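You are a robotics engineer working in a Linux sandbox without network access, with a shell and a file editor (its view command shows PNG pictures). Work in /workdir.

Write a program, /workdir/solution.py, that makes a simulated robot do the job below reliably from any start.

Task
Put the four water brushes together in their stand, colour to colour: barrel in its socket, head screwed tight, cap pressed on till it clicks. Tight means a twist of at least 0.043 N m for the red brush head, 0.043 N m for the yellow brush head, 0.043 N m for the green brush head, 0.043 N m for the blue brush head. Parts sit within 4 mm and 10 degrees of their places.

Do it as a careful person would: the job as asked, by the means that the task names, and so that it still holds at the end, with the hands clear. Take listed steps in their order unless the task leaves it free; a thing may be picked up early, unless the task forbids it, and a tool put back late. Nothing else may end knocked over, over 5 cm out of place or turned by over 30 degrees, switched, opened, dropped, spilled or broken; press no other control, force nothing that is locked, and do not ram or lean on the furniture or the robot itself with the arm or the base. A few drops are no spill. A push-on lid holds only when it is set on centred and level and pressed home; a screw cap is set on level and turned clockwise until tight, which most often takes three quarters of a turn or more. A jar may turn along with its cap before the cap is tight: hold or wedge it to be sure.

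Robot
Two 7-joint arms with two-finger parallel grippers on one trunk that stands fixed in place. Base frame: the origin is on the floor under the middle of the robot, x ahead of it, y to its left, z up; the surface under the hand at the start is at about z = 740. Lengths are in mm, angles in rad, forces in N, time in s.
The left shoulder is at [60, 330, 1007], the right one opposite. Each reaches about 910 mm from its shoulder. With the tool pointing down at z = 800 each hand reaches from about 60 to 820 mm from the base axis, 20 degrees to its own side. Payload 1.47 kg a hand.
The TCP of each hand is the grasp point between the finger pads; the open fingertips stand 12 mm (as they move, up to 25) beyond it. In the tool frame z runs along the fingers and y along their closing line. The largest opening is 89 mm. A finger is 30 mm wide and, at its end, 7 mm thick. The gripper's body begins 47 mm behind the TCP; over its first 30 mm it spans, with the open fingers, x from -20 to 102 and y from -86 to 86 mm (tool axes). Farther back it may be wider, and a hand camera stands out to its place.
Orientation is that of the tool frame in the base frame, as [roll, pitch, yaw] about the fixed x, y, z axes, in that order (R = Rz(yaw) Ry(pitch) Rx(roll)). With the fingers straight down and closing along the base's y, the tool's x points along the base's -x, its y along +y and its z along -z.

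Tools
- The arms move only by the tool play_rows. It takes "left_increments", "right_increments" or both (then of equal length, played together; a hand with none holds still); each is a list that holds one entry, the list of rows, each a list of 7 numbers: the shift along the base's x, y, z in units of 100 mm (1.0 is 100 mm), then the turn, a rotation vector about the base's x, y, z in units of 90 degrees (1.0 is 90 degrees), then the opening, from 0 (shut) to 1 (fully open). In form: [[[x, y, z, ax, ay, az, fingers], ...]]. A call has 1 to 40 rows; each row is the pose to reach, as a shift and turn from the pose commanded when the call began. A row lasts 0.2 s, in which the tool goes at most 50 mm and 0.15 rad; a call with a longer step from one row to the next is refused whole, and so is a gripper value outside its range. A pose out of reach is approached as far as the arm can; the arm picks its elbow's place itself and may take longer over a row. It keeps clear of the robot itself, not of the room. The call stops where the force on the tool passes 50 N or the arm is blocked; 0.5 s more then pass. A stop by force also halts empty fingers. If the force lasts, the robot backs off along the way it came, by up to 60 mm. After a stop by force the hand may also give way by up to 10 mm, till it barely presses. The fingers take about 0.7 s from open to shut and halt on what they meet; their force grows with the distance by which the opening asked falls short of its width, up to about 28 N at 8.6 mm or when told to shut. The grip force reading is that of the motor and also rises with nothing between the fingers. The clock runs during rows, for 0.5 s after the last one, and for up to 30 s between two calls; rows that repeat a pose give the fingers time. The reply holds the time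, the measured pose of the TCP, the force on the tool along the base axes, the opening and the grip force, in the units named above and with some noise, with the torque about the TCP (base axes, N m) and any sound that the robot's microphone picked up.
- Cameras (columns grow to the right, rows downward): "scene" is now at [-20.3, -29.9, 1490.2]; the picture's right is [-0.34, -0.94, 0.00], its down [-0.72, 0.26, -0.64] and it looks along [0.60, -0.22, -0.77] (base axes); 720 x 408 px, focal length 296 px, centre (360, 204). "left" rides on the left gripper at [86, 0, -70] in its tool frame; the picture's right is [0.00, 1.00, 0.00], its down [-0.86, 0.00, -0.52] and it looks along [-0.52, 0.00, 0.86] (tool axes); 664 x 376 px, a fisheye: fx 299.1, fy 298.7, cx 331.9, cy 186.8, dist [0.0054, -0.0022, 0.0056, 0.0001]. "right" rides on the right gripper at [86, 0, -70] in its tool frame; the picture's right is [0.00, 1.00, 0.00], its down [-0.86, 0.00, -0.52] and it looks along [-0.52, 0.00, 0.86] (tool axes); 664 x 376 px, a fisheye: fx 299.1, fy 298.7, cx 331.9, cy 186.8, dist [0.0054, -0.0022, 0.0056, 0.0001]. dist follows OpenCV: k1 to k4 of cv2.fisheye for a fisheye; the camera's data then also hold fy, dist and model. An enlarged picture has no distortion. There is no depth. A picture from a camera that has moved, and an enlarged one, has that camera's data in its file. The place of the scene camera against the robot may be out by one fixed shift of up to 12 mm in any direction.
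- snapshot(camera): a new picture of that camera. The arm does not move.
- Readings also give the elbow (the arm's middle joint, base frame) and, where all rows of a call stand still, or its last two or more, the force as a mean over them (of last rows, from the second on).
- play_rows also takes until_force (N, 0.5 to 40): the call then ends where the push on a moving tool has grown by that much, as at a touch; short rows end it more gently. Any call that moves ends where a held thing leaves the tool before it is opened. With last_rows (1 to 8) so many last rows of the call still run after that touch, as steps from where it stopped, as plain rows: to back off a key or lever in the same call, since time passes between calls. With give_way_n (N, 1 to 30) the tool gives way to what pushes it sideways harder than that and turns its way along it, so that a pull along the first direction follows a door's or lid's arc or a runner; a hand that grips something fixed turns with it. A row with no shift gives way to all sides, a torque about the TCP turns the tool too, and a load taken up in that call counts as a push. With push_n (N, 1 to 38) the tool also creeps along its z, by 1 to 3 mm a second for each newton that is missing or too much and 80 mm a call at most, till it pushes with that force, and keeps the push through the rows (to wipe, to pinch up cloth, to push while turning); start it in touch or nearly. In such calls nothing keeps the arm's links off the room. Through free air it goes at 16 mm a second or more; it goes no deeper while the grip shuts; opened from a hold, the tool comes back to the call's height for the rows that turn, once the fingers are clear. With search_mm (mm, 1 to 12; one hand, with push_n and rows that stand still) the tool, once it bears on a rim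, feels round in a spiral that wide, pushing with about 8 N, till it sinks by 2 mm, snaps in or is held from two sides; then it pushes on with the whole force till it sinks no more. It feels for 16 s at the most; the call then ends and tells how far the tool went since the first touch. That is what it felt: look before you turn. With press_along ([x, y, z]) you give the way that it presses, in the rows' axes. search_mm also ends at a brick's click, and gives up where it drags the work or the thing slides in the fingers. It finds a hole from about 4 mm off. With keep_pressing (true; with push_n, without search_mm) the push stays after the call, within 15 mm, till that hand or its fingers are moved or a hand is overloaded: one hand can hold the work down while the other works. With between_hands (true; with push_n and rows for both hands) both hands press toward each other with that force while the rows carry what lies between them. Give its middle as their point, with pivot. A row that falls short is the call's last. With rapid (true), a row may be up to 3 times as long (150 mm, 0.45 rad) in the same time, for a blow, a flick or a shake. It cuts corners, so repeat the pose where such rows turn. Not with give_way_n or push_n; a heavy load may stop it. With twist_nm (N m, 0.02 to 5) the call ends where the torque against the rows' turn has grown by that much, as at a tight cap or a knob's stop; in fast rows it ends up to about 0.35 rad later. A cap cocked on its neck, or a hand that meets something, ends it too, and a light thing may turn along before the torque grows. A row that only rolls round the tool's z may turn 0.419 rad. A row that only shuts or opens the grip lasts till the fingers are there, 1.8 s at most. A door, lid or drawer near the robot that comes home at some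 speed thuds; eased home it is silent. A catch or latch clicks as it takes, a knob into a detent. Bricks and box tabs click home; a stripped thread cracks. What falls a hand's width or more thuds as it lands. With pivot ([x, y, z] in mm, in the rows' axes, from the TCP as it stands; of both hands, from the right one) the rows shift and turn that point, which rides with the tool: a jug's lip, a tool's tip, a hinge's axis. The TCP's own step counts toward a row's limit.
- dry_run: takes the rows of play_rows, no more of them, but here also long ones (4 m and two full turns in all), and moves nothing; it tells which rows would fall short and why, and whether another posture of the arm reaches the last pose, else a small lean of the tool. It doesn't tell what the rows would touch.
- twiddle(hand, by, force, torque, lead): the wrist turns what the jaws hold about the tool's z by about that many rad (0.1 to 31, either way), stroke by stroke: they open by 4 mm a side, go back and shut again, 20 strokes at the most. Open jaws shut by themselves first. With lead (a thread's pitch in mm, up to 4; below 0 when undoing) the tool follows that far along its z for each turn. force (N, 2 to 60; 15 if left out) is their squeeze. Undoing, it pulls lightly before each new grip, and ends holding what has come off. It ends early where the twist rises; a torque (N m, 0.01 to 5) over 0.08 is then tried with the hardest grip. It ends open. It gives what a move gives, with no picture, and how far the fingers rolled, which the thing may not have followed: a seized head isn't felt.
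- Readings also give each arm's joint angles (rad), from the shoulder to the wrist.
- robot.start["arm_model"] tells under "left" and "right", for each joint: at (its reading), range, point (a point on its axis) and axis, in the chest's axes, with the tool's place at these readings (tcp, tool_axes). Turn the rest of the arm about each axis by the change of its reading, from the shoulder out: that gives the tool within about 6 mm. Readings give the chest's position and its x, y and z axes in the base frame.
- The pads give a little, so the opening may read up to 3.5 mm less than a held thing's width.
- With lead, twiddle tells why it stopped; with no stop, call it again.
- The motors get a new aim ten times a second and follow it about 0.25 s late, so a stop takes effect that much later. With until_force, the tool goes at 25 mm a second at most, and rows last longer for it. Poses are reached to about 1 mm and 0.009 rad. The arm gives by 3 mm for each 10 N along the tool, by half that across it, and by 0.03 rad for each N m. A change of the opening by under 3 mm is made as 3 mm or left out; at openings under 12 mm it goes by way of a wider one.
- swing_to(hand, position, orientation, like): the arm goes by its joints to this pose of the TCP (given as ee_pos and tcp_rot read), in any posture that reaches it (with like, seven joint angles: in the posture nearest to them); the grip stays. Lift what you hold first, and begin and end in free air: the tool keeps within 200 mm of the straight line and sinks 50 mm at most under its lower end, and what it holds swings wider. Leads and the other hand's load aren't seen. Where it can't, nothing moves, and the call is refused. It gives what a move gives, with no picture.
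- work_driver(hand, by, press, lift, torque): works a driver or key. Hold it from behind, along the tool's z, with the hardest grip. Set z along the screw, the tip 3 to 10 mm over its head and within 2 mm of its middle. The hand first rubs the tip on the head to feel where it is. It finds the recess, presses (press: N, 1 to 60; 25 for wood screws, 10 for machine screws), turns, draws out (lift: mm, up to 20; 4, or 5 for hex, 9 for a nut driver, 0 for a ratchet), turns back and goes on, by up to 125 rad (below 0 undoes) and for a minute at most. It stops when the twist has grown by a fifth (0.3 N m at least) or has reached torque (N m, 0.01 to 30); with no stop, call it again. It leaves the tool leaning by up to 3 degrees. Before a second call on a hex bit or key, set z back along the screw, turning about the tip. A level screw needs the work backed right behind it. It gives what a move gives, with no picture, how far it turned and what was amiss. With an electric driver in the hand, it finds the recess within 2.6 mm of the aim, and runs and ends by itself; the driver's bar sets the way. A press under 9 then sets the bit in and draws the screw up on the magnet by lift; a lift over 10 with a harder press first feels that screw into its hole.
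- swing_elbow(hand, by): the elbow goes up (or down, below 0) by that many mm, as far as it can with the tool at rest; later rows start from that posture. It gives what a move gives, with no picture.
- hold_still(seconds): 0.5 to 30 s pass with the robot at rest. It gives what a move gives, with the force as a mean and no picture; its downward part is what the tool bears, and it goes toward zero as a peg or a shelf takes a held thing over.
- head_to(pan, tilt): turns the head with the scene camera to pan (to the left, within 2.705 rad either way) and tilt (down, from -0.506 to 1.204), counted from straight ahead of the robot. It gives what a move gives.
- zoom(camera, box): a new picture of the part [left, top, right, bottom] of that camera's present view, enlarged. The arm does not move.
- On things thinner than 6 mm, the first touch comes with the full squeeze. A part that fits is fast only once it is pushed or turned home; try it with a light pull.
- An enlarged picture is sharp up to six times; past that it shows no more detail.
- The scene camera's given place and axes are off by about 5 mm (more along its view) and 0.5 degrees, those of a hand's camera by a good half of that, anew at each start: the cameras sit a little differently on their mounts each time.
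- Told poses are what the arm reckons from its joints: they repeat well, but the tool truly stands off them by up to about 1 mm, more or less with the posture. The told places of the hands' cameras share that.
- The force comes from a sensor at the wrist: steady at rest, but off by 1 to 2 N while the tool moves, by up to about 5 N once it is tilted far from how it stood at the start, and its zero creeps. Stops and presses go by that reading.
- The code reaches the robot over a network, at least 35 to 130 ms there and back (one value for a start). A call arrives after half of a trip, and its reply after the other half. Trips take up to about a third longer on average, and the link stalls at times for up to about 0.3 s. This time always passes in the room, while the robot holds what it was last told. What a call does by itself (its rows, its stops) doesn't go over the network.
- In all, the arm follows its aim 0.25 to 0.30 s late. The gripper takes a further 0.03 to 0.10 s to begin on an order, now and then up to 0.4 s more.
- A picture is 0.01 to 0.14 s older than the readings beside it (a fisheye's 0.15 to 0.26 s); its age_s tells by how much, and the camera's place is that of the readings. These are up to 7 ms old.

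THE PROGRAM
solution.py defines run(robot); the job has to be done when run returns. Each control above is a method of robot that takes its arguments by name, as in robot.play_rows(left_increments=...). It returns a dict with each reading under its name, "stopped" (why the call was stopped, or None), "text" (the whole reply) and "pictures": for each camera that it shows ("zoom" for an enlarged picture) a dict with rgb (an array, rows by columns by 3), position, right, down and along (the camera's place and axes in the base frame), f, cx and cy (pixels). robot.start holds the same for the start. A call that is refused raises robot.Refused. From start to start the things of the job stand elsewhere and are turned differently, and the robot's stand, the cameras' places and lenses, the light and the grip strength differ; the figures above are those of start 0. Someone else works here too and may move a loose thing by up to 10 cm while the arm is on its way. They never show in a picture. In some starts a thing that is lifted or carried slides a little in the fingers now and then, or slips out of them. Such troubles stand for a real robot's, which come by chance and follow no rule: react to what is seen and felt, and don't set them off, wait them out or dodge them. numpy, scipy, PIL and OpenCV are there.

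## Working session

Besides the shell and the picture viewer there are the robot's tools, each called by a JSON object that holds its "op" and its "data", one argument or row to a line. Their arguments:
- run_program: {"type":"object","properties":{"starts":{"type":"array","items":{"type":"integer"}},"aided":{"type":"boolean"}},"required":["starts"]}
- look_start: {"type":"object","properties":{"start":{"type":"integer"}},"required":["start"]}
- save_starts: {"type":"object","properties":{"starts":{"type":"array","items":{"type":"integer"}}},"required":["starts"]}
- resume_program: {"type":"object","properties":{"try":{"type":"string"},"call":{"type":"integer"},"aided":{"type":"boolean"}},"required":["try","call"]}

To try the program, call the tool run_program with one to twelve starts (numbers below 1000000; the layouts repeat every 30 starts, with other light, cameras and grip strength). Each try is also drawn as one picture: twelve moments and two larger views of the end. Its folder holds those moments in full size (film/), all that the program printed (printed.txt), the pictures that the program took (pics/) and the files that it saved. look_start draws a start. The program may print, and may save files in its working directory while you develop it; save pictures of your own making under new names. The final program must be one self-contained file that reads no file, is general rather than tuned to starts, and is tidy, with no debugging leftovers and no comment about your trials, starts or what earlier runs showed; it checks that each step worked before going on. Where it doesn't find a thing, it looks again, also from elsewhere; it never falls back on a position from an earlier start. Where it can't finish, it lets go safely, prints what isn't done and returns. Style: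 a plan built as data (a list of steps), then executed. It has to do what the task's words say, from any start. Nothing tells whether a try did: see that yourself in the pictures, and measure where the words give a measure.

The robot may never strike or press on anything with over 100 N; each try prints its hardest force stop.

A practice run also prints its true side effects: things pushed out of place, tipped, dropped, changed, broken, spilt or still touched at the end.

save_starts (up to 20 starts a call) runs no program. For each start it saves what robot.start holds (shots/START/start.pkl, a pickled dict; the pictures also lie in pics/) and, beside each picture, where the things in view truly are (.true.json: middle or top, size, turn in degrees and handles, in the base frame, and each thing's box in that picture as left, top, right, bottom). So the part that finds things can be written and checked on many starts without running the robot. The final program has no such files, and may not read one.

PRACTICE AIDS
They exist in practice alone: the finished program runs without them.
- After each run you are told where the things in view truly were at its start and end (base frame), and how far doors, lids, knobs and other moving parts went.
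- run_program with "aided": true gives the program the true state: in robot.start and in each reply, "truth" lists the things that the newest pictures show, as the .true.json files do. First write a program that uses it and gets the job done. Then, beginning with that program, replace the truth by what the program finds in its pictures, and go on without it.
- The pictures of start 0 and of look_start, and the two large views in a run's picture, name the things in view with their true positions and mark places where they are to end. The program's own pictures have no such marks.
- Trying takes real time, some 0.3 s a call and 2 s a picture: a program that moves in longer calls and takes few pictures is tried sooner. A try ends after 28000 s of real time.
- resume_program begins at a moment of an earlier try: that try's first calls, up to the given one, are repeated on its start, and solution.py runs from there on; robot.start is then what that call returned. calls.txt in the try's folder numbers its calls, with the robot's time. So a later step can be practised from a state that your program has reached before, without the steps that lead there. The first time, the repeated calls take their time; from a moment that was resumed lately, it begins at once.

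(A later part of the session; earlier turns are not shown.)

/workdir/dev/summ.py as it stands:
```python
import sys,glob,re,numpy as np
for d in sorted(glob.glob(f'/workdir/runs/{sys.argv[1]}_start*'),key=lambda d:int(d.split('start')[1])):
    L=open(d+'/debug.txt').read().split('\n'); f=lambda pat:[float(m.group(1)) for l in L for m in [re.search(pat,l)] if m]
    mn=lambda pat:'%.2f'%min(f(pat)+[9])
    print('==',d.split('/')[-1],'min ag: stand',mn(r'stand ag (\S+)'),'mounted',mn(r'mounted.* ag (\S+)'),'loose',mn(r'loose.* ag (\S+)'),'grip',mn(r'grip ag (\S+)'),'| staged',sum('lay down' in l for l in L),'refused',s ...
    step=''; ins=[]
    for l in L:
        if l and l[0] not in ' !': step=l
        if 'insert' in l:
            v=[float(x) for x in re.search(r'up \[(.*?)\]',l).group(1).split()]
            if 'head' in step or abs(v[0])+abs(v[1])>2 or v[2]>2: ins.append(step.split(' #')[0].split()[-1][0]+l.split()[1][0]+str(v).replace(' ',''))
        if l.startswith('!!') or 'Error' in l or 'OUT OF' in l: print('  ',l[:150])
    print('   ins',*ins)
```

{"op": "run_program", "data": {
  "starts": [17,25,21,18,27,28,29,0,8,23],
  "aided": true
}}

```text
start 17: the program ran to its end; ended at 1336 s after 672 calls; force stops 0; side effects: none; picture: runs/038_start17/film.png
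truly, at the start (base frame, mm): brush stand middle [495.0, 23.0, 760.0], turned -78.0 degrees; red brush barrel middle [472.0, -331.0, 764.0], turned -89.0 degrees; yellow brush barrel middle [470.0, -227.0, 764.0], turned -89.0 degrees; green brush barrel middle [473.0, -383.0, 764.0], turned -89.0 degrees; blue brush barrel middle [471.0, -279.0, 764.0], turned -89.0 degrees; red brush head middle [606.0, 45.0, 748.0], turned 22.0 degrees; red brush cap middle [710.0, -453.0, 747.0], turned -12.0 degrees; yellow brush head middle [632.0, -328.0, 752.0], turned 133.0 degrees; yellow brush cap middle [592.0, -198.0, 748.0], turned -67.0 degrees; green brush head middle [757.0, -94.0, 746.0], turned 72.0 degrees; green brush cap middle [609.0, -168.0, 748.0], turned 54.0 degrees; blue brush head middle [393.0, -86.0, 748.0], turned 51.0 degrees; blue brush cap middle [753.0, 17.0, 747.0], turned 13.0 degrees; barrel board middle [470.0, -305.0, 748.0], turned -89.0 degrees; stamp frame middle [555.0, 273.0, 774.0], turned -90.0 degrees
truly, at the end (base frame, mm): brush stand middle [495.0, 23.0, 760.0], turned -78.0 degrees; red brush barrel middle [483.0, 106.0, 799.0], turned -81.0 degrees; yellow brush barrel middle [495.0, 51.0, 799.0], turned -78.0 degrees; green brush barrel middle [507.0, -4.0, 799.0], turned -80.0 degrees; blue brush barrel middle [518.0, -58.0, 799.0], turned -81.0 degrees; red brush head middle [483.0, 106.0, 868.0], turned 29.0 degrees; red brush cap middle [483.0, 106.0, 881.0], turned -136.0 degrees; yellow brush head middle [495.0, 51.0, 868.0], turned 153.0 degrees; yellow brush cap middle [495.0, 51.0, 881.0], turned 164.0 degrees; green brush head middle [507.0, -4.0, 868.0], turned -148.0 degrees; green brush cap middle [507.0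, -4.0, 881.0], turned 164.0 degrees; blue brush head middle [518.0, -58.0, 868.0], turned -179.0 degrees; blue brush cap middle [518.0, -58.0, 881.0], turned -94.0 degrees; barrel board middle [470.0, -305.0, 748.0], turned -89.0 degrees; stamp frame middle [555.0, 273.0, 774.0], turned -90.0 degrees
All four brushes are assembled.

start 25: the program ran to its end; ended at 1351 s after 694 calls; force stops 0; side effects: none; picture: runs/038_start25/film.png
truly, at the start (base frame, mm): brush stand middle [538.0, -16.0, 760.0], turned 60.0 degrees; red brush barrel middle [518.0, -322.0, 764.0], turned -77.0 degrees; yellow brush barrel middle [495.0, -221.0, 764.0], turned -77.0 degrees; green brush barrel middle [529.0, -373.0, 764.0], turned -77.0 degrees; blue brush barrel middle [506.0, -271.0, 764.0], turned -77.0 degrees; red brush head middle [784.0, 134.0, 748.0], turned -160.0 degrees; red brush cap middle [783.0, 97.0, 747.0], turned -162.0 degrees; yellow brush head middle [723.0, 82.0, 746.0], turned -83.0 degrees; yellow brush cap middle [668.0, -86.0, 753.0], turned -136.0 degrees; green brush head middle [768.0, -238.0, 751.0], turned -11.0 degrees; green brush cap middle [689.0, -141.0, 756.0], turned 73.0 degrees; blue brush head middle [687.0, -193.0, 755.0], turned -44.0 degrees; blue brush cap middle [706.0, -287.0, 756.0], turned -5.0 degrees; barrel board middle [511.0, -297.0, 748.0], turned -77.0 degrees; stamp frame middle [605.0, 323.0, 774.0], turned -90.0 degrees; thumb nut middle [730.0, 303.0, 756.0], turned 90.0 degrees
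truly, at the end (base frame, mm): brush stand middle [538.0, -16.0, 760.0], turned 60.0 degrees; red brush barrel middle [490.0, -85.0, 799.0], turned -123.0 degrees; yellow brush barrel middle [518.0, -37.0, 799.0], turned -123.0 degrees; green brush barrel middle [547.0, 11.0, 799.0], turned -123.0 degrees; blue brush barrel middle [575.0, 60.0, 799.0], turned -122.0 degrees; red brush head middle [490.0, -85.0, 868.0], turned 166.0 degrees; red brush cap middle [490.0, -85.0, 881.0], turned 164.0 degrees; yellow brush head middle [518.0, -37.0, 868.0], turned 143.0 degrees; yellow brush cap middle [518.0, -37.0, 881.0], turned 149.0 degrees; green brush head middle [547.0, 11.0, 868.0], turned 124.0 degrees; green brush cap middle [547.0, 11.0, 881.0], turned 165.0 degrees; blue brush head middle [575.0, 60.0, 868.0], turned 138.0 degrees; blue brush cap middle [575.0, 60.0, 881.0], turned 87.0 degrees; barrel board middle [511.0, -297.0, 748.0], turned -77.0 degrees
All four brushes are assembled.

start 21: the program ran to its end; ended at 1535 s after 747 calls; force stops 0; side effects: none; picture: runs/038_start21/film.png
truly, at the start (base frame, mm): brush stand middle [622.0, 42.0, 760.0], turned -94.0 degrees; red brush barrel middle [597.0, -313.0, 764.0], turned -90.0 degrees; yellow brush barrel middle [597.0, -209.0, 764.0], turned -90.0 degrees; green brush barrel middle [597.0, -365.0, 764.0], turned -90.0 degrees; blue brush barrel middle [597.0, -261.0, 764.0], turned -90.0 degrees; red brush cap middle [682.0, 157.0, 747.0], turned -29.0 degrees; yellow brush head middle [504.0, 32.0, 746.0], turned -121.0 degrees; yellow brush cap middle [697.0, -385.0, 747.0], turned -11.0 degrees; green brush head middle [638.0, -129.0, 748.0],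 turned 31.0 degrees; green brush cap middle [498.0, -254.0, 747.0], turned -55.0 degrees; blue brush head middle [448.0, -6.0, 746.0], turned 161.0 degrees; blue brush cap middle [801.0, -358.0, 748.0], turned 160.0 degrees; barrel board middle [595.0, -287.0, 748.0], turned -90.0 degrees; stamp frame middle [605.0, 323.0, 774.0], turned -90.0 degrees; thumb nut middle [730.0, 303.0, 756.0], turned 90.0 degrees; peg board middle [732.0, -77.0, 749.0], turned -89.0 degrees
truly, at the end (base frame, mm): brush stand middle [622.0, 42.0, 760.0], turned -94.0 degrees; red brush barrel middle [633.0, 126.0, 799.0], turned -95.0 degrees; yellow brush barrel middle [630.0, 70.0, 799.0], turned -96.0 degrees; green brush barrel middle [627.0, 14.0, 799.0], turned -94.0 degrees; blue brush barrel middle [623.0, -42.0, 799.0], turned -95.0 degrees; red brush head middle [633.0, 126.0, 868.0], turned 61.0 degrees; red brush cap middle [633.0, 126.0, 881.0], turned 107.0 degrees; yellow brush head middle [630.0, 70.0, 868.0], turned -174.0 degrees; yellow brush cap middle [630.0, 70.0, 881.0], turned -172.0 degrees; green brush head middle [627.0, 14.0, 868.0], turned -180.0 degrees; green brush cap middle [627.0, 14.0, 881.0], turned 118.0 degrees; blue brush head middle [623.0, -42.0, 868.0], turned -90.0 degrees; blue brush cap middle [623.0, -42.0, 881.0], turned -119.0 degrees
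All four brushes are assembled.

start 18: the program ran to its end; ended at 1357 s after 654 calls; force stops 0; side effects: none; picture: runs/038_start18/film.png
truly, at the start (base frame, mm): brush stand middle [491.0, -156.0, 760.0], turned -110.0 degrees; red brush barrel middle [482.0, -473.0, 764.0], turned -95.0 degrees; yellow brush barrel middle [491.0, -369.0, 764.0], turned -95.0 degrees; green brush barrel middle [477.0, -525.0, 764.0], turned -95.0 degrees; blue brush barrel middle [486.0, -421.0, 764.0], turned -95.0 degrees; red brush head middle [743.0, -525.0, 748.0], turned -2.0 degrees; red brush cap middle [635.0, -323.0, 753.0], turned -109.0 degrees; yellow brush head middle [606.0, -130.0, 748.0], turned 126.0 degrees; yellow brush cap middle [762.0, -311.0, 747.0], turned 142.0 degrees; green brush head middle [646.0, -414.0, 752.0], turned -115.0 degrees; green brush cap middle [622.0, -220.0, 747.0], turned -93.0 degrees; blue brush head middle [586.0, -478.0, 746.0], turned 142.0 degrees; blue brush cap middle [518.0, -608.0, 748.0], turned -103.0 degrees; barrel board middle [483.0, -447.0, 748.0], turned -95.0 degrees; stamp frame middle [555.0, 173.0, 774.0], turned -90.0 degrees
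truly, at the end (base frame, mm): brush stand middle [491.0, -156.0, 760.0], turned -110.0 degrees; red brush barrel middle [526.0, -79.0, 799.0], turned -113.0 degrees; yellow brush barrel middle [507.0, -132.0, 799.0], turned -113.0 degrees; green brush barrel middle [487.0, -184.0, 799.0], turned -113.0 degrees; blue brush barrel middle [468.0, -237.0, 799.0], turned 68.0 degrees; red brush head middle [526.0, -79.0, 868.0], turned 134.0 degrees; red brush cap middle [526.0, -79.0, 881.0], turned -142.0 degrees; yellow brush head middle [507.0, -132.0, 868.0], turned 167.0 degrees; yellow brush cap middle [506.0, -132.0, 882.0], turned 71.0 degrees; green brush head middle [487.0, -184.0, 868.0], turned 151.0 degrees; green brush cap middle [487.0, -184.0, 881.0], turned 146.0 degrees; blue brush head middle [468.0, -237.0, 868.0], turned -91.0 degrees; blue brush cap middle [468.0, -237.0, 881.0], turned -97.0 degrees; red letter peg middle [507.0, 453.0, 762.0], turned -90.0 degrees; barrel board middle [483.0, -447.0, 748.0], turned -95.0 degrees; letter rack middle [540.0, 453.0, 749.0], turned -90.0 degrees
All four brushes are assembled.

start 27: the program ran to its end; ended at 1648 s after 811 calls; force stops 0; side effects: none; picture: runs/038_start27/film.png
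truly, at the start (base frame, mm): brush stand middle [553.0, 11.0, 760.0], turned 178.0 degrees; red brush barrel middle [647.0, -363.0, 764.0], turned -90.0 degrees; yellow brush barrel middle [647.0, -259.0, 764.0], turned -90.0 degrees; green brush barrel middle [647.0, -415.0, 764.0], turned -90.0 degrees; blue brush barrel middle [647.0, -311.0, 764.0], turned -90.0 degrees; red brush head middle [740.0, 71.0, 748.0], turned -142.0 degrees; red brush cap middle [739.0, -214.0, 753.0], turned -168.0 degrees; yellow brush head middle [503.0, -274.0, 748.0], turned -73.0 degrees; yellow brush cap middle [845.0, -310.0, 748.0], turned -52.0 degrees; green brush head middle [536.0, -136.0, 748.0], turned 0.0 degrees; green brush cap middle [748.0, -416.0, 748.0], turned 134.0 degrees; blue brush head middle [843.0, -163.0, 746.0], turned -57.0 degrees; blue brush cap middle [726.0, -61.0, 747.0], turned -61.0 degrees; barrel board middle [645.0, -337.0, 748.0], turned -90.0 degrees
truly, at the end (base frame, mm): brush stand middle [552.0, 9.0, 760.0], turned 178.0 degrees; red brush barrel middle [636.0, 0.0, 799.0], turned -2.0 degrees; yellow brush barrel middle [580.0, 2.0, 799.0], turned 178.0 degrees; green brush barrel middle [524.0, 4.0, 799.0], turned 178.0 degrees; blue brush barrel middle [468.0, 6.0, 799.0], turned 178.0 degrees; red brush head middle [636.0, 0.0, 868.0], turned 107.0 degrees; red brush cap middle [636.0, 0.0, 881.0], turned -87.0 degrees; yellow brush head middle [580.0, 2.0, 868.0], turned -78.0 degrees; yellow brush cap middle [580.0, 2.0, 881.0], turned -115.0 degrees; green brush head middle [524.0, 4.0, 868.0], turned 100.0 degrees; green brush cap middle [524.0, 4.0, 881.0], turned -142.0 degrees; blue brush head middle [468.0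, 6.0, 868.0], turned -171.0 degrees; blue brush cap middle [468.0, 6.0, 881.0], turned 103.0 degrees
stand the yellow barrel: the yellow barrel slipped out of the fingers
stand the green barrel: the fingers missed the green barrel
set on the green cap: the green cap slipped out of the fingers
All four brushes are assembled.

start 28: the program ran to its end; ended at 1424 s after 708 calls; force stops 0; side effects: none; picture: runs/038_start28/film.png
truly, at the start (base frame, mm): brush stand middle [539.0, -38.0, 760.0], turned -86.0 degrees; red brush barrel middle [548.0, -379.0, 764.0], turned -90.0 degrees; yellow brush barrel middle [547.0, -275.0, 764.0], turned -90.0 degrees; green brush barrel middle [549.0, -431.0, 764.0], turned -90.0 degrees; blue brush barrel middle [548.0, -327.0, 764.0], turned -90.0 degrees; red brush head middle [629.0, -111.0, 748.0], turned -34.0 degrees; red brush cap middle [737.0, -393.0, 756.0], turned -16.0 degrees; yellow brush head middle [322.0, -206.0, 746.0], turned -38.0 degrees; yellow brush cap middle [710.0, -114.0, 756.0], turned -139.0 degrees; green brush head middle [431.0, -27.0, 748.0], turned -109.0 degrees; green brush cap middle [617.0, -200.0, 747.0], turned 129.0 degrees; blue brush head middle [687.0, 34.0, 746.0], turned -84.0 degrees; blue brush cap middle [741.0, -221.0, 756.0], turned -179.0 degrees; barrel board middle [547.0, -353.0, 748.0], turned -90.0 degrees; stamp frame middle [555.0, 273.0, 774.0], turned -90.0 degrees
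truly, at the end (base frame, mm): brush stand middle [539.0, -38.0, 760.0], turned -86.0 degrees; red brush barrel middle [539.0, 46.0, 799.0], turned -88.0 degrees; yellow brush barrel middle [543.0, -9.0, 799.0], turned -89.0 degrees; green brush barrel middle [547.0, -65.0, 799.0], turned -87.0 degrees; blue brush barrel middle [551.0, -121.0, 799.0], turned -89.0 degrees; red brush head middle [539.0, 46.0, 868.0], turned 125.0 degrees; red brush cap middle [539.0, 46.0, 881.0], turned -177.0 degrees; yellow brush head middle [543.0, -9.0, 868.0], turned 176.0 degrees; yellow brush cap middle [543.0, -10.0, 881.0], turned -147.0 degrees; green brush head middle [547.0, -65.0, 868.0], turned -178.0 degrees; green brush cap middle [547.0, -65.0, 881.0], turned 170.0 degrees; blue brush head middle [551.0, -121.0, 868.0], turned 66.0 degrees; blue brush cap middle [551.0, -121.0, 881.0], turned -177.0 degrees; stamp frame middle [555.0, 273.0, 774.0], turned -90.0 degrees; barrel board middle [547.0, -353.0, 748.0], turned -90.0 degrees
All four brushes are assembled.

start 29: the program ran to its end; ended at 1730 s after 906 calls; force stops 0; side effects: none; picture: runs/038_start29/film.png
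truly, at the start (base frame, mm): brush stand middle [598.0, -10.0, 760.0], turned 98.0 degrees; red brush barrel middle [481.0, -305.0, 764.0], turned -68.0 degrees; yellow brush barrel middle [442.0, -209.0, 764.0], turned -68.0 degrees; green brush barrel middle [500.0, -354.0, 764.0], turned -68.0 degrees; blue brush barrel middle [461.0, -257.0, 764.0], turned -68.0 degrees; red brush head middle [790.0, 83.0, 748.0], turned 177.0 degrees; red brush cap middle [768.0, -234.0, 747.0], turned -178.0 degrees; yellow brush head middle [717.0, -28.0, 755.0], turned 105.0 degrees; yellow brush cap middle [568.0, -445.0, 747.0], turned -50.0 degrees; green brush head middle [714.0, 65.0, 748.0], turned 11.0 degrees; green brush cap middle [634.0, -316.0, 748.0], turned -5.0 degrees; blue brush head middle [757.0, -261.0, 746.0], turned 13.0 degrees; blue brush cap middle [715.0, -347.0, 756.0], turned -74.0 degrees; barrel board middle [470.0, -282.0, 748.0], turned -68.0 degrees; peg board middle [710.0, -169.0, 749.0], turned -93.0 degrees
truly, at the end (base frame, mm): brush stand middle [598.0, -10.0, 760.0], turned 98.0 degrees; red brush barrel middle [603.0, -95.0, 799.0], turned -83.0 degrees; yellow brush barrel middle [595.0, -39.0, 799.0], turned -85.0 degrees; green brush barrel middle [588.0, 17.0, 799.0], turned -84.0 degrees; blue brush barrel middle [580.0, 72.0, 799.0], turned -84.0 degrees; red brush head middle [603.0, -95.0, 868.0], turned 179.0 degrees; red brush cap middle [603.0, -95.0, 881.0], turned 164.0 degrees; yellow brush head middle [595.0, -39.0, 868.0], turned -165.0 degrees; yellow brush cap middle [595.0, -39.0, 881.0], turned -156.0 degrees; green brush head middle [588.0, 17.0, 868.0], turned 105.0 degrees; green brush cap middle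 [588.0, 17.0, 881.0], turned 98.0 degrees; blue brush head middle [580.0, 72.0, 868.0], turned -178.0 degrees; blue brush cap middle [580.0, 73.0, 882.0], turned 113.0 degrees; barrel board middle [470.0, -282.0, 748.0], turned -68.0 degrees
set on the green head: the green head slipped out of the fingers
set on the red cap: the right arm was stopped on its way
All four brushes are assembled.

start 0: the program ran to its end; ended at 1465 s after 717 calls; force stops 0; side effects: none; picture: runs/038_start0/film.png
truly, at the start (base frame, mm): brush stand middle [492.0, -121.0, 760.0], turned -99.0 degrees; red brush barrel middle [547.0, -413.0, 764.0], turned -90.0 degrees; yellow brush barrel middle [547.0, -310.0, 764.0], turned -90.0 degrees; green brush barrel middle [547.0, -465.0, 764.0], turned -90.0 degrees; blue brush barrel middle [547.0, -361.0, 764.0], turned -90.0 degrees; red brush head middle [625.0, -221.0, 748.0], turned -123.0 degrees; red brush cap middle [746.0, -410.0, 747.0], turned -62.0 degrees; yellow brush head middle [600.0, -109.0, 746.0], turned 69.0 degrees; yellow brush cap middle [635.0, -485.0, 748.0], turned -19.0 degrees; green brush head middle [719.0, -94.0, 754.0], turned 15.0 degrees; green brush cap middle [705.0, -178.0, 756.0], turned 131.0 degrees; blue brush head middle [417.0, -426.0, 748.0], turned 97.0 degrees; blue brush cap middle [750.0, -255.0, 748.0], turned -14.0 degrees; barrel board middle [545.0, -387.0, 748.0], turned -90.0 degrees; stamp frame middle [555.0, 223.0, 774.0], turned -90.0 degrees
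truly, at the end (base frame, mm): brush stand middle [492.0, -121.0, 760.0], turned -99.0 degrees; red brush barrel middle [511.0, -39.0, 799.0], turned -102.0 degrees; yellow brush barrel middle [503.0, -95.0, 799.0], turned -103.0 degrees; green brush barrel middle [494.0, -150.0, 799.0], turned -99.0 degrees; blue brush barrel middle [485.0, -205.0, 799.0], turned 78.0 degrees; red brush head middle [511.0, -39.0, 868.0], turned 136.0 degrees; red brush cap middle [512.0, -40.0, 882.0], turned 96.0 degrees; yellow brush head middle [503.0, -95.0, 868.0], turned 176.0 degrees; yellow brush cap middle [503.0, -95.0, 881.0], turned 152.0 degrees; green brush head middle [494.0, -150.0, 868.0], turned -29.0 degrees; green brush cap middle [494.0, -150.0, 881.0], turned 155.0 degrees; blue brush head middle [485.0, -205.0, 868.0], turned 24.0 degrees; blue brush cap middle [485.0, -205.0, 881.0], turned -69.0 degrees; red letter peg middle [507.0, 503.0, 762.0], turned -90.0 degrees; barrel board middle [545.0, -388.0, 748.0], turned -90.0 degrees; stamp frame middle [555.0, 223.0, 774.0], turned -90.0 degrees
set on the blue head: the fingers missed the blue head
All four brushes are assembled.

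start 8: the program ran to its end; ended at 1435 s after 720 calls; force stops 0; side effects: none; picture: runs/038_start8/film.png
truly, at the start (base frame, mm): brush stand middle [571.0, -172.0, 760.0], turned 0.0 degrees; red brush barrel middle [647.0, -414.0, 764.0], turned -90.0 degrees; yellow brush barrel middle [647.0, -310.0, 764.0], turned -90.0 degrees; green brush barrel middle [647.0, -466.0, 764.0], turned -90.0 degrees; blue brush barrel middle [647.0, -362.0, 764.0], turned -90.0 degrees; red brush head middle [840.0, -417.0, 748.0], turned 170.0 degrees; red brush cap middle [732.0, -419.0, 752.0], turned 179.0 degrees; yellow brush head middle [552.0, -257.0, 746.0], turned -140.0 degrees; yellow brush cap middle [560.0, -104.0, 748.0], turned 63.0 degrees; green brush head middle [638.0, -91.0, 748.0], turned -110.0 degrees; green brush cap middle [549.0, -336.0, 747.0], turned -158.0 degrees; blue brush head middle [628.0, -1.0, 746.0], turned 65.0 degrees; blue brush cap middle [733.0, -496.0, 748.0], turned -88.0 degrees; stamp frame middle [655.0, 223.0, 774.0], turned -90.0 degrees; thumb nut middle [780.0, 202.0, 756.0], turned 90.0 degrees
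truly, at the end (base frame, mm): brush stand middle [571.0, -172.0, 760.0], turned 0.0 degrees; red brush barrel middle [487.0, -166.0, 799.0], turned -2.0 degrees; yellow brush barrel middle [543.0, -166.0, 799.0], turned 177.0 degrees; green brush barrel middle [599.0, -165.0, 799.0], turned -1.0 degrees; blue brush barrel middle [655.0, -165.0, 799.0], turned -2.0 degrees; red brush head middle [487.0, -166.0, 868.0], turned 99.0 degrees; red brush cap middle [487.0, -166.0, 881.0], turned 108.0 degrees; yellow brush head middle [543.0, -166.0, 868.0], turned 111.0 degrees; yellow brush cap middle [543.0, -166.0, 881.0], turned 46.0 degrees; green brush head middle [599.0, -165.0, 868.0], turned 81.0 degrees; green brush cap middle [599.0, -165.0, 881.0], turned -104.0 degrees; blue brush head middle [655.0, -165.0, 868.0], turned -119.0 degrees; blue brush cap middle [655.0, -165.0, 881.0], turned -115.0 degrees
All four brushes are assembled.

start 23: the program ran to its end; ended at 1366 s after 684 calls; force stops 0; side effects: none; picture: runs/038_start23/film.png
truly, at the start (base frame, mm): brush stand middle [610.0, -141.0, 760.0], turned 92.0 degrees; red brush barrel middle [530.0, -493.0, 764.0], turned -73.0 degrees; yellow brush barrel middle [499.0, -394.0, 764.0], turned -73.0 degrees; green brush barrel middle [546.0, -543.0, 764.0], turned -73.0 degrees; blue brush barrel middle [515.0, -443.0, 764.0], turned -73.0 degrees; red brush head middle [697.0, -35.0, 748.0], turned -21.0 degrees; red brush cap middle [654.0, -458.0, 748.0], turned -121.0 degrees; yellow brush head middle [446.0, -191.0, 748.0], turned 17.0 degrees; yellow brush cap middle [782.0, -65.0, 748.0], turned 163.0 degrees; green brush head middle [456.0,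 -233.0, 748.0], turned -166.0 degrees; green brush cap middle [739.0, -567.0, 748.0], turned 122.0 degrees; blue brush head middle [515.0, -142.0, 748.0], turned 164.0 degrees; blue brush cap middle [796.0, -168.0, 748.0], turned -148.0 degrees; stamp frame middle [605.0, 173.0, 774.0], turned -90.0 degrees; barrel board middle [521.0, -469.0, 748.0], turned -73.0 degrees; thumb nut middle [730.0, 152.0, 756.0], turned 90.0 degrees
truly, at the end (base frame, mm): brush stand middle [610.0, -141.0, 760.0], turned 92.0 degrees; red brush barrel middle [607.0, -225.0, 799.0], turned -90.0 degrees; yellow brush barrel middle [605.0, -169.0, 799.0], turned -90.0 degrees; green brush barrel middle [603.0, -113.0, 799.0], turned -90.0 degrees; blue brush barrel middle [601.0, -57.0, 799.0], turned -90.0 degrees; red brush head middle [607.0, -225.0, 868.0], turned -80.0 degrees; red brush cap middle [607.0, -225.0, 881.0], turned 34.0 degrees; yellow brush head middle [605.0, -169.0, 868.0], turned 174.0 degrees; yellow brush cap middle [605.0, -169.0, 881.0], turned 167.0 degrees; green brush head middle [603.0, -113.0, 868.0], turned 66.0 degrees; green brush cap middle [603.0, -113.0, 881.0], turned -159.0 degrees; blue brush head middle [601.0, -57.0, 868.0], turned 90.0 degrees; blue brush cap middle [601.0, -57.0, 881.0], turned 0.0 degrees; red letter peg middle [557.0, 453.0, 762.0], turned -90.0 degrees; barrel board middle [521.0, -469.0, 748.0], turned -73.0 degrees
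All four brushes are assembled.
```

```bash
cd /workdir; cat dev/mc.log | tail -60; python3 dev/summ.py 038; wc -l src/*.py; ps aux | grep t_mc | head
```

```text
0 10 []
1 7 []
2 11 []
3 9 ['green barrel at [ 654. -520.] r(0,1,0,0)m0.7c5.8 nudge False']
4 10 ['green barrel at [ 348. -611.] None nudge False']
5 10 []
6 7 []
7 10 ['green barrel at [ 525. -492.] None nudge False']
8 8 ['yellow cap at [ 519. -117.] l(45,90)m0.7c7.2 nudge True']
9 11 []
10 10 ['green barrel at [ 431. -504.] None nudge False', 'red head at [ 739. -168.] r(25,1,-14,-45)m4.5c6.5 nudge False']
11 9 []
12 8 ['yellow head at [ 802. -324.] r(0,0,14,0)m2c5.9 nudge False']
13 8 []
14 10 []
15 9 ['green barrel at [ 618. -483.] None nudge False']
16 10 ['green barrel at [ 411. -608.] None nudge False', 'blue cap at [ 787. -513.] r(25,0,0,-45)m4.5c6.3 nudge True']
17 10 []
18 9 []
19 10 ['yellow head at [614. -41.] r(25,1,0,0)m0.7c4.5 nudge False']
20 7 []
21 8 []
22 9 ['red head at [ 742. -213.] r(25,0,14,0)m2c5.4 nudge False', 'yellow head at [ 733. -271.] r(25,1,0,0)m0.7c5.2 nudge True', 'blue head at [854.  90.] None nudge False']
23 10 []
24 9 []
25 10 ['yellow cap at [577. -64.] r(0,1,-14,0)m2c7.0 nudge True']
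26 8 []
== 038_start0 min ag: stand 0.51 mounted 0.47 loose 0.82 grip 0.30 | staged 5 refused 2 tw [18.78, 18.78, 18.59, 18.78] ['end calls 715 pics 142 wall 986.67 cpu 111.16']
   !! set on the blue head: the fingers missed the blue head #409
   !! All four brushes are assembled. #715
   ins hr[-2.5,0.3,0.5] hl[-0.3,0.3,2.5] hr[-2.6,0.5,0.6] hr[-1.5,-0.3,2.9]
== 038_start8 min ag: stand 0.51 mounted 0.50 loose 0.72 grip 0.25 | staged 8 refused 1 tw [18.8, 18.9, 18.78, 18.8] ['end calls 719 pics 138 wall 982.04 cpu 111.51']
   !! All four brushes are assembled. #719
   ins hr[0.4,0.1,1.0] hr[0.6,0.2,2.0] hl[-0.6,-0.3,3.0] hr[0.2,-0.5,0.7]
== 038_start17 min ag: stand 0.54 mounted 0.47 loose 0.84 grip 0.31 | staged 4 refused 3 tw [18.8, 18.9, 18.8, 18.8] ['end calls 669 pics 130 wall 935.12 cpu 88.15']
   !! All four brushes are assembled. #669
   ins hl[0.8,-0.3,1.3] hr[-3.3,0.1,2.3] hr[0.2,0.3,2.3] hl[-0.6,0.3,2.0]
== 038_start18 min ag: stand 0.52 mounted 0.50 loose 0.76 grip 0.31 | staged 4 refused 1 tw [18.9, 18.8, 18.8, 19.01] ['end calls 653 pics 132 wall 943.84 cpu 97.73']
   !! All four brushes are assembled. #653
   ins br[-2.4,-0.5,0.6] hr[-0.1,-0.2,1.3] hl[0.1,0.1,2.1] hl[1.2,-0.5,1.6] hr[-1.4,0.3,1.8]
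== 038_start21 min ag: stand 0.61 mounted 0.57 loose 0.81 grip 0.32 | staged 9 refused 3 tw [18.8, 18.9, 18.8, 18.78] ['end calls 744 pics 140 wall 985.24 cpu 100.45']
   !! All four brushes are assembled. #744
   ins hl[0.5,-0.1,1.9] hr[0.1,-0.7,0.8] hl[-0.0,0.4,0.4] hr[-0.4,0.4,0.2] cr[0.0,-0.4,2.4]
== 038_start23 min ag: stand 0.53 mounted 0.48 loose 0.83 grip 0.29 | staged 4 refused 0 tw [18.78, 18.78, 18.8, 18.78] ['end calls 684 pics 130 wall 963.51 cpu 102.04']
   !! All four brushes are assembled. #684
   ins br[-1.4,-0.9,-0.3] hr[-3.1,-0.1,1.5] hr[-3.2,0.5,0.1] hl[1.1,0.7,3.6] hl[-0.3,-0.2,0.9]
== 038_start25 min ag: stand 0.57 mounted 0.60 loose 0.86 grip 0.32 | staged 4 refused 0 tw [18.9, 18.9, 18.8, 18.8] ['end calls 694 pics 130 wall 917.39 cpu 87.57']
   !! All four brushes are assembled. #694
   ins hl[1.5,0.5,0.7] hr[-0.9,0.1,2.1] hr[-1.3,0.5,-0.5] hr[-3.5,-0.3,2.8]
== 038_start27 min ag: stand 0.44 mounted 0.48 loose 0.84 grip 0.31 | staged 9 refused 2 tw [18.82, 18.84, 18.96, 18.8] ['end calls 809 pics 166 wall 1061.25 cpu 146.85']
   !! stand the yellow barrel: the yellow barrel slipped out of the fingers #93
   !! stand the green barrel: the fingers missed the green barrel #200
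   !! set on the green cap: the green cap slipped out of the fingers #710
   !! All four brushes are assembled. #809
   ins br[-0.6,-0.0,2.7] hl[-3.2,0.2,1.4] hr[0.1,0.6,2.5] hl[0.2,0.2,1.8] hl[-1.3,1.0,0.4]
== 038_start28 min ag: stand 0.55 mounted 0.51 loose 0.81 grip 0.27 | staged 6 refused 2 tw [18.8, 18.9, 18.9, 18.8] ['end calls 706 pics 134 wall 965.07 cpu 96.95']
   !! All four brushes are assembled. #706
   ins hr[0.3,-0.2,1.5] hr[-1.1,-0.1,2.1] hl[0.2,0.5,1.1] hl[2.8,-0.6,2.3]
== 038_start29 min ag: stand 0.58 mounted 0.54 loose 0.84 grip 0.30 | staged 10 refused 2 tw [18.8, 18.9, 18.8, 18.9] ['end calls 904 pics 160 wall 1123.96 cpu 131.52']
   !! set on the green head: the green head slipped out of the fingers #439
   !! set on the red cap: the right arm was stopped on its way #631
   !! All four brushes are assembled. #904
   ins hl[-2.7,1.9,0.3] hl[0.6,2.1,0.9] hl[0.6,0.6,2.8] hl[-1.7,-0.6,0.9] cl[-0.3,-0.6,2.7]
  277 src/a_math.py
  102 src/b_view.py
  152 src/c_fit.py
  286 src/d_bench.py
  245 src/e_arm.py
  245 src/f_plan.py
  413 src/g_job.py
 1720 total
agent     7716  0.0  0.0   4320  2652 ?        S    05:56   0:00 grep t_mc
```

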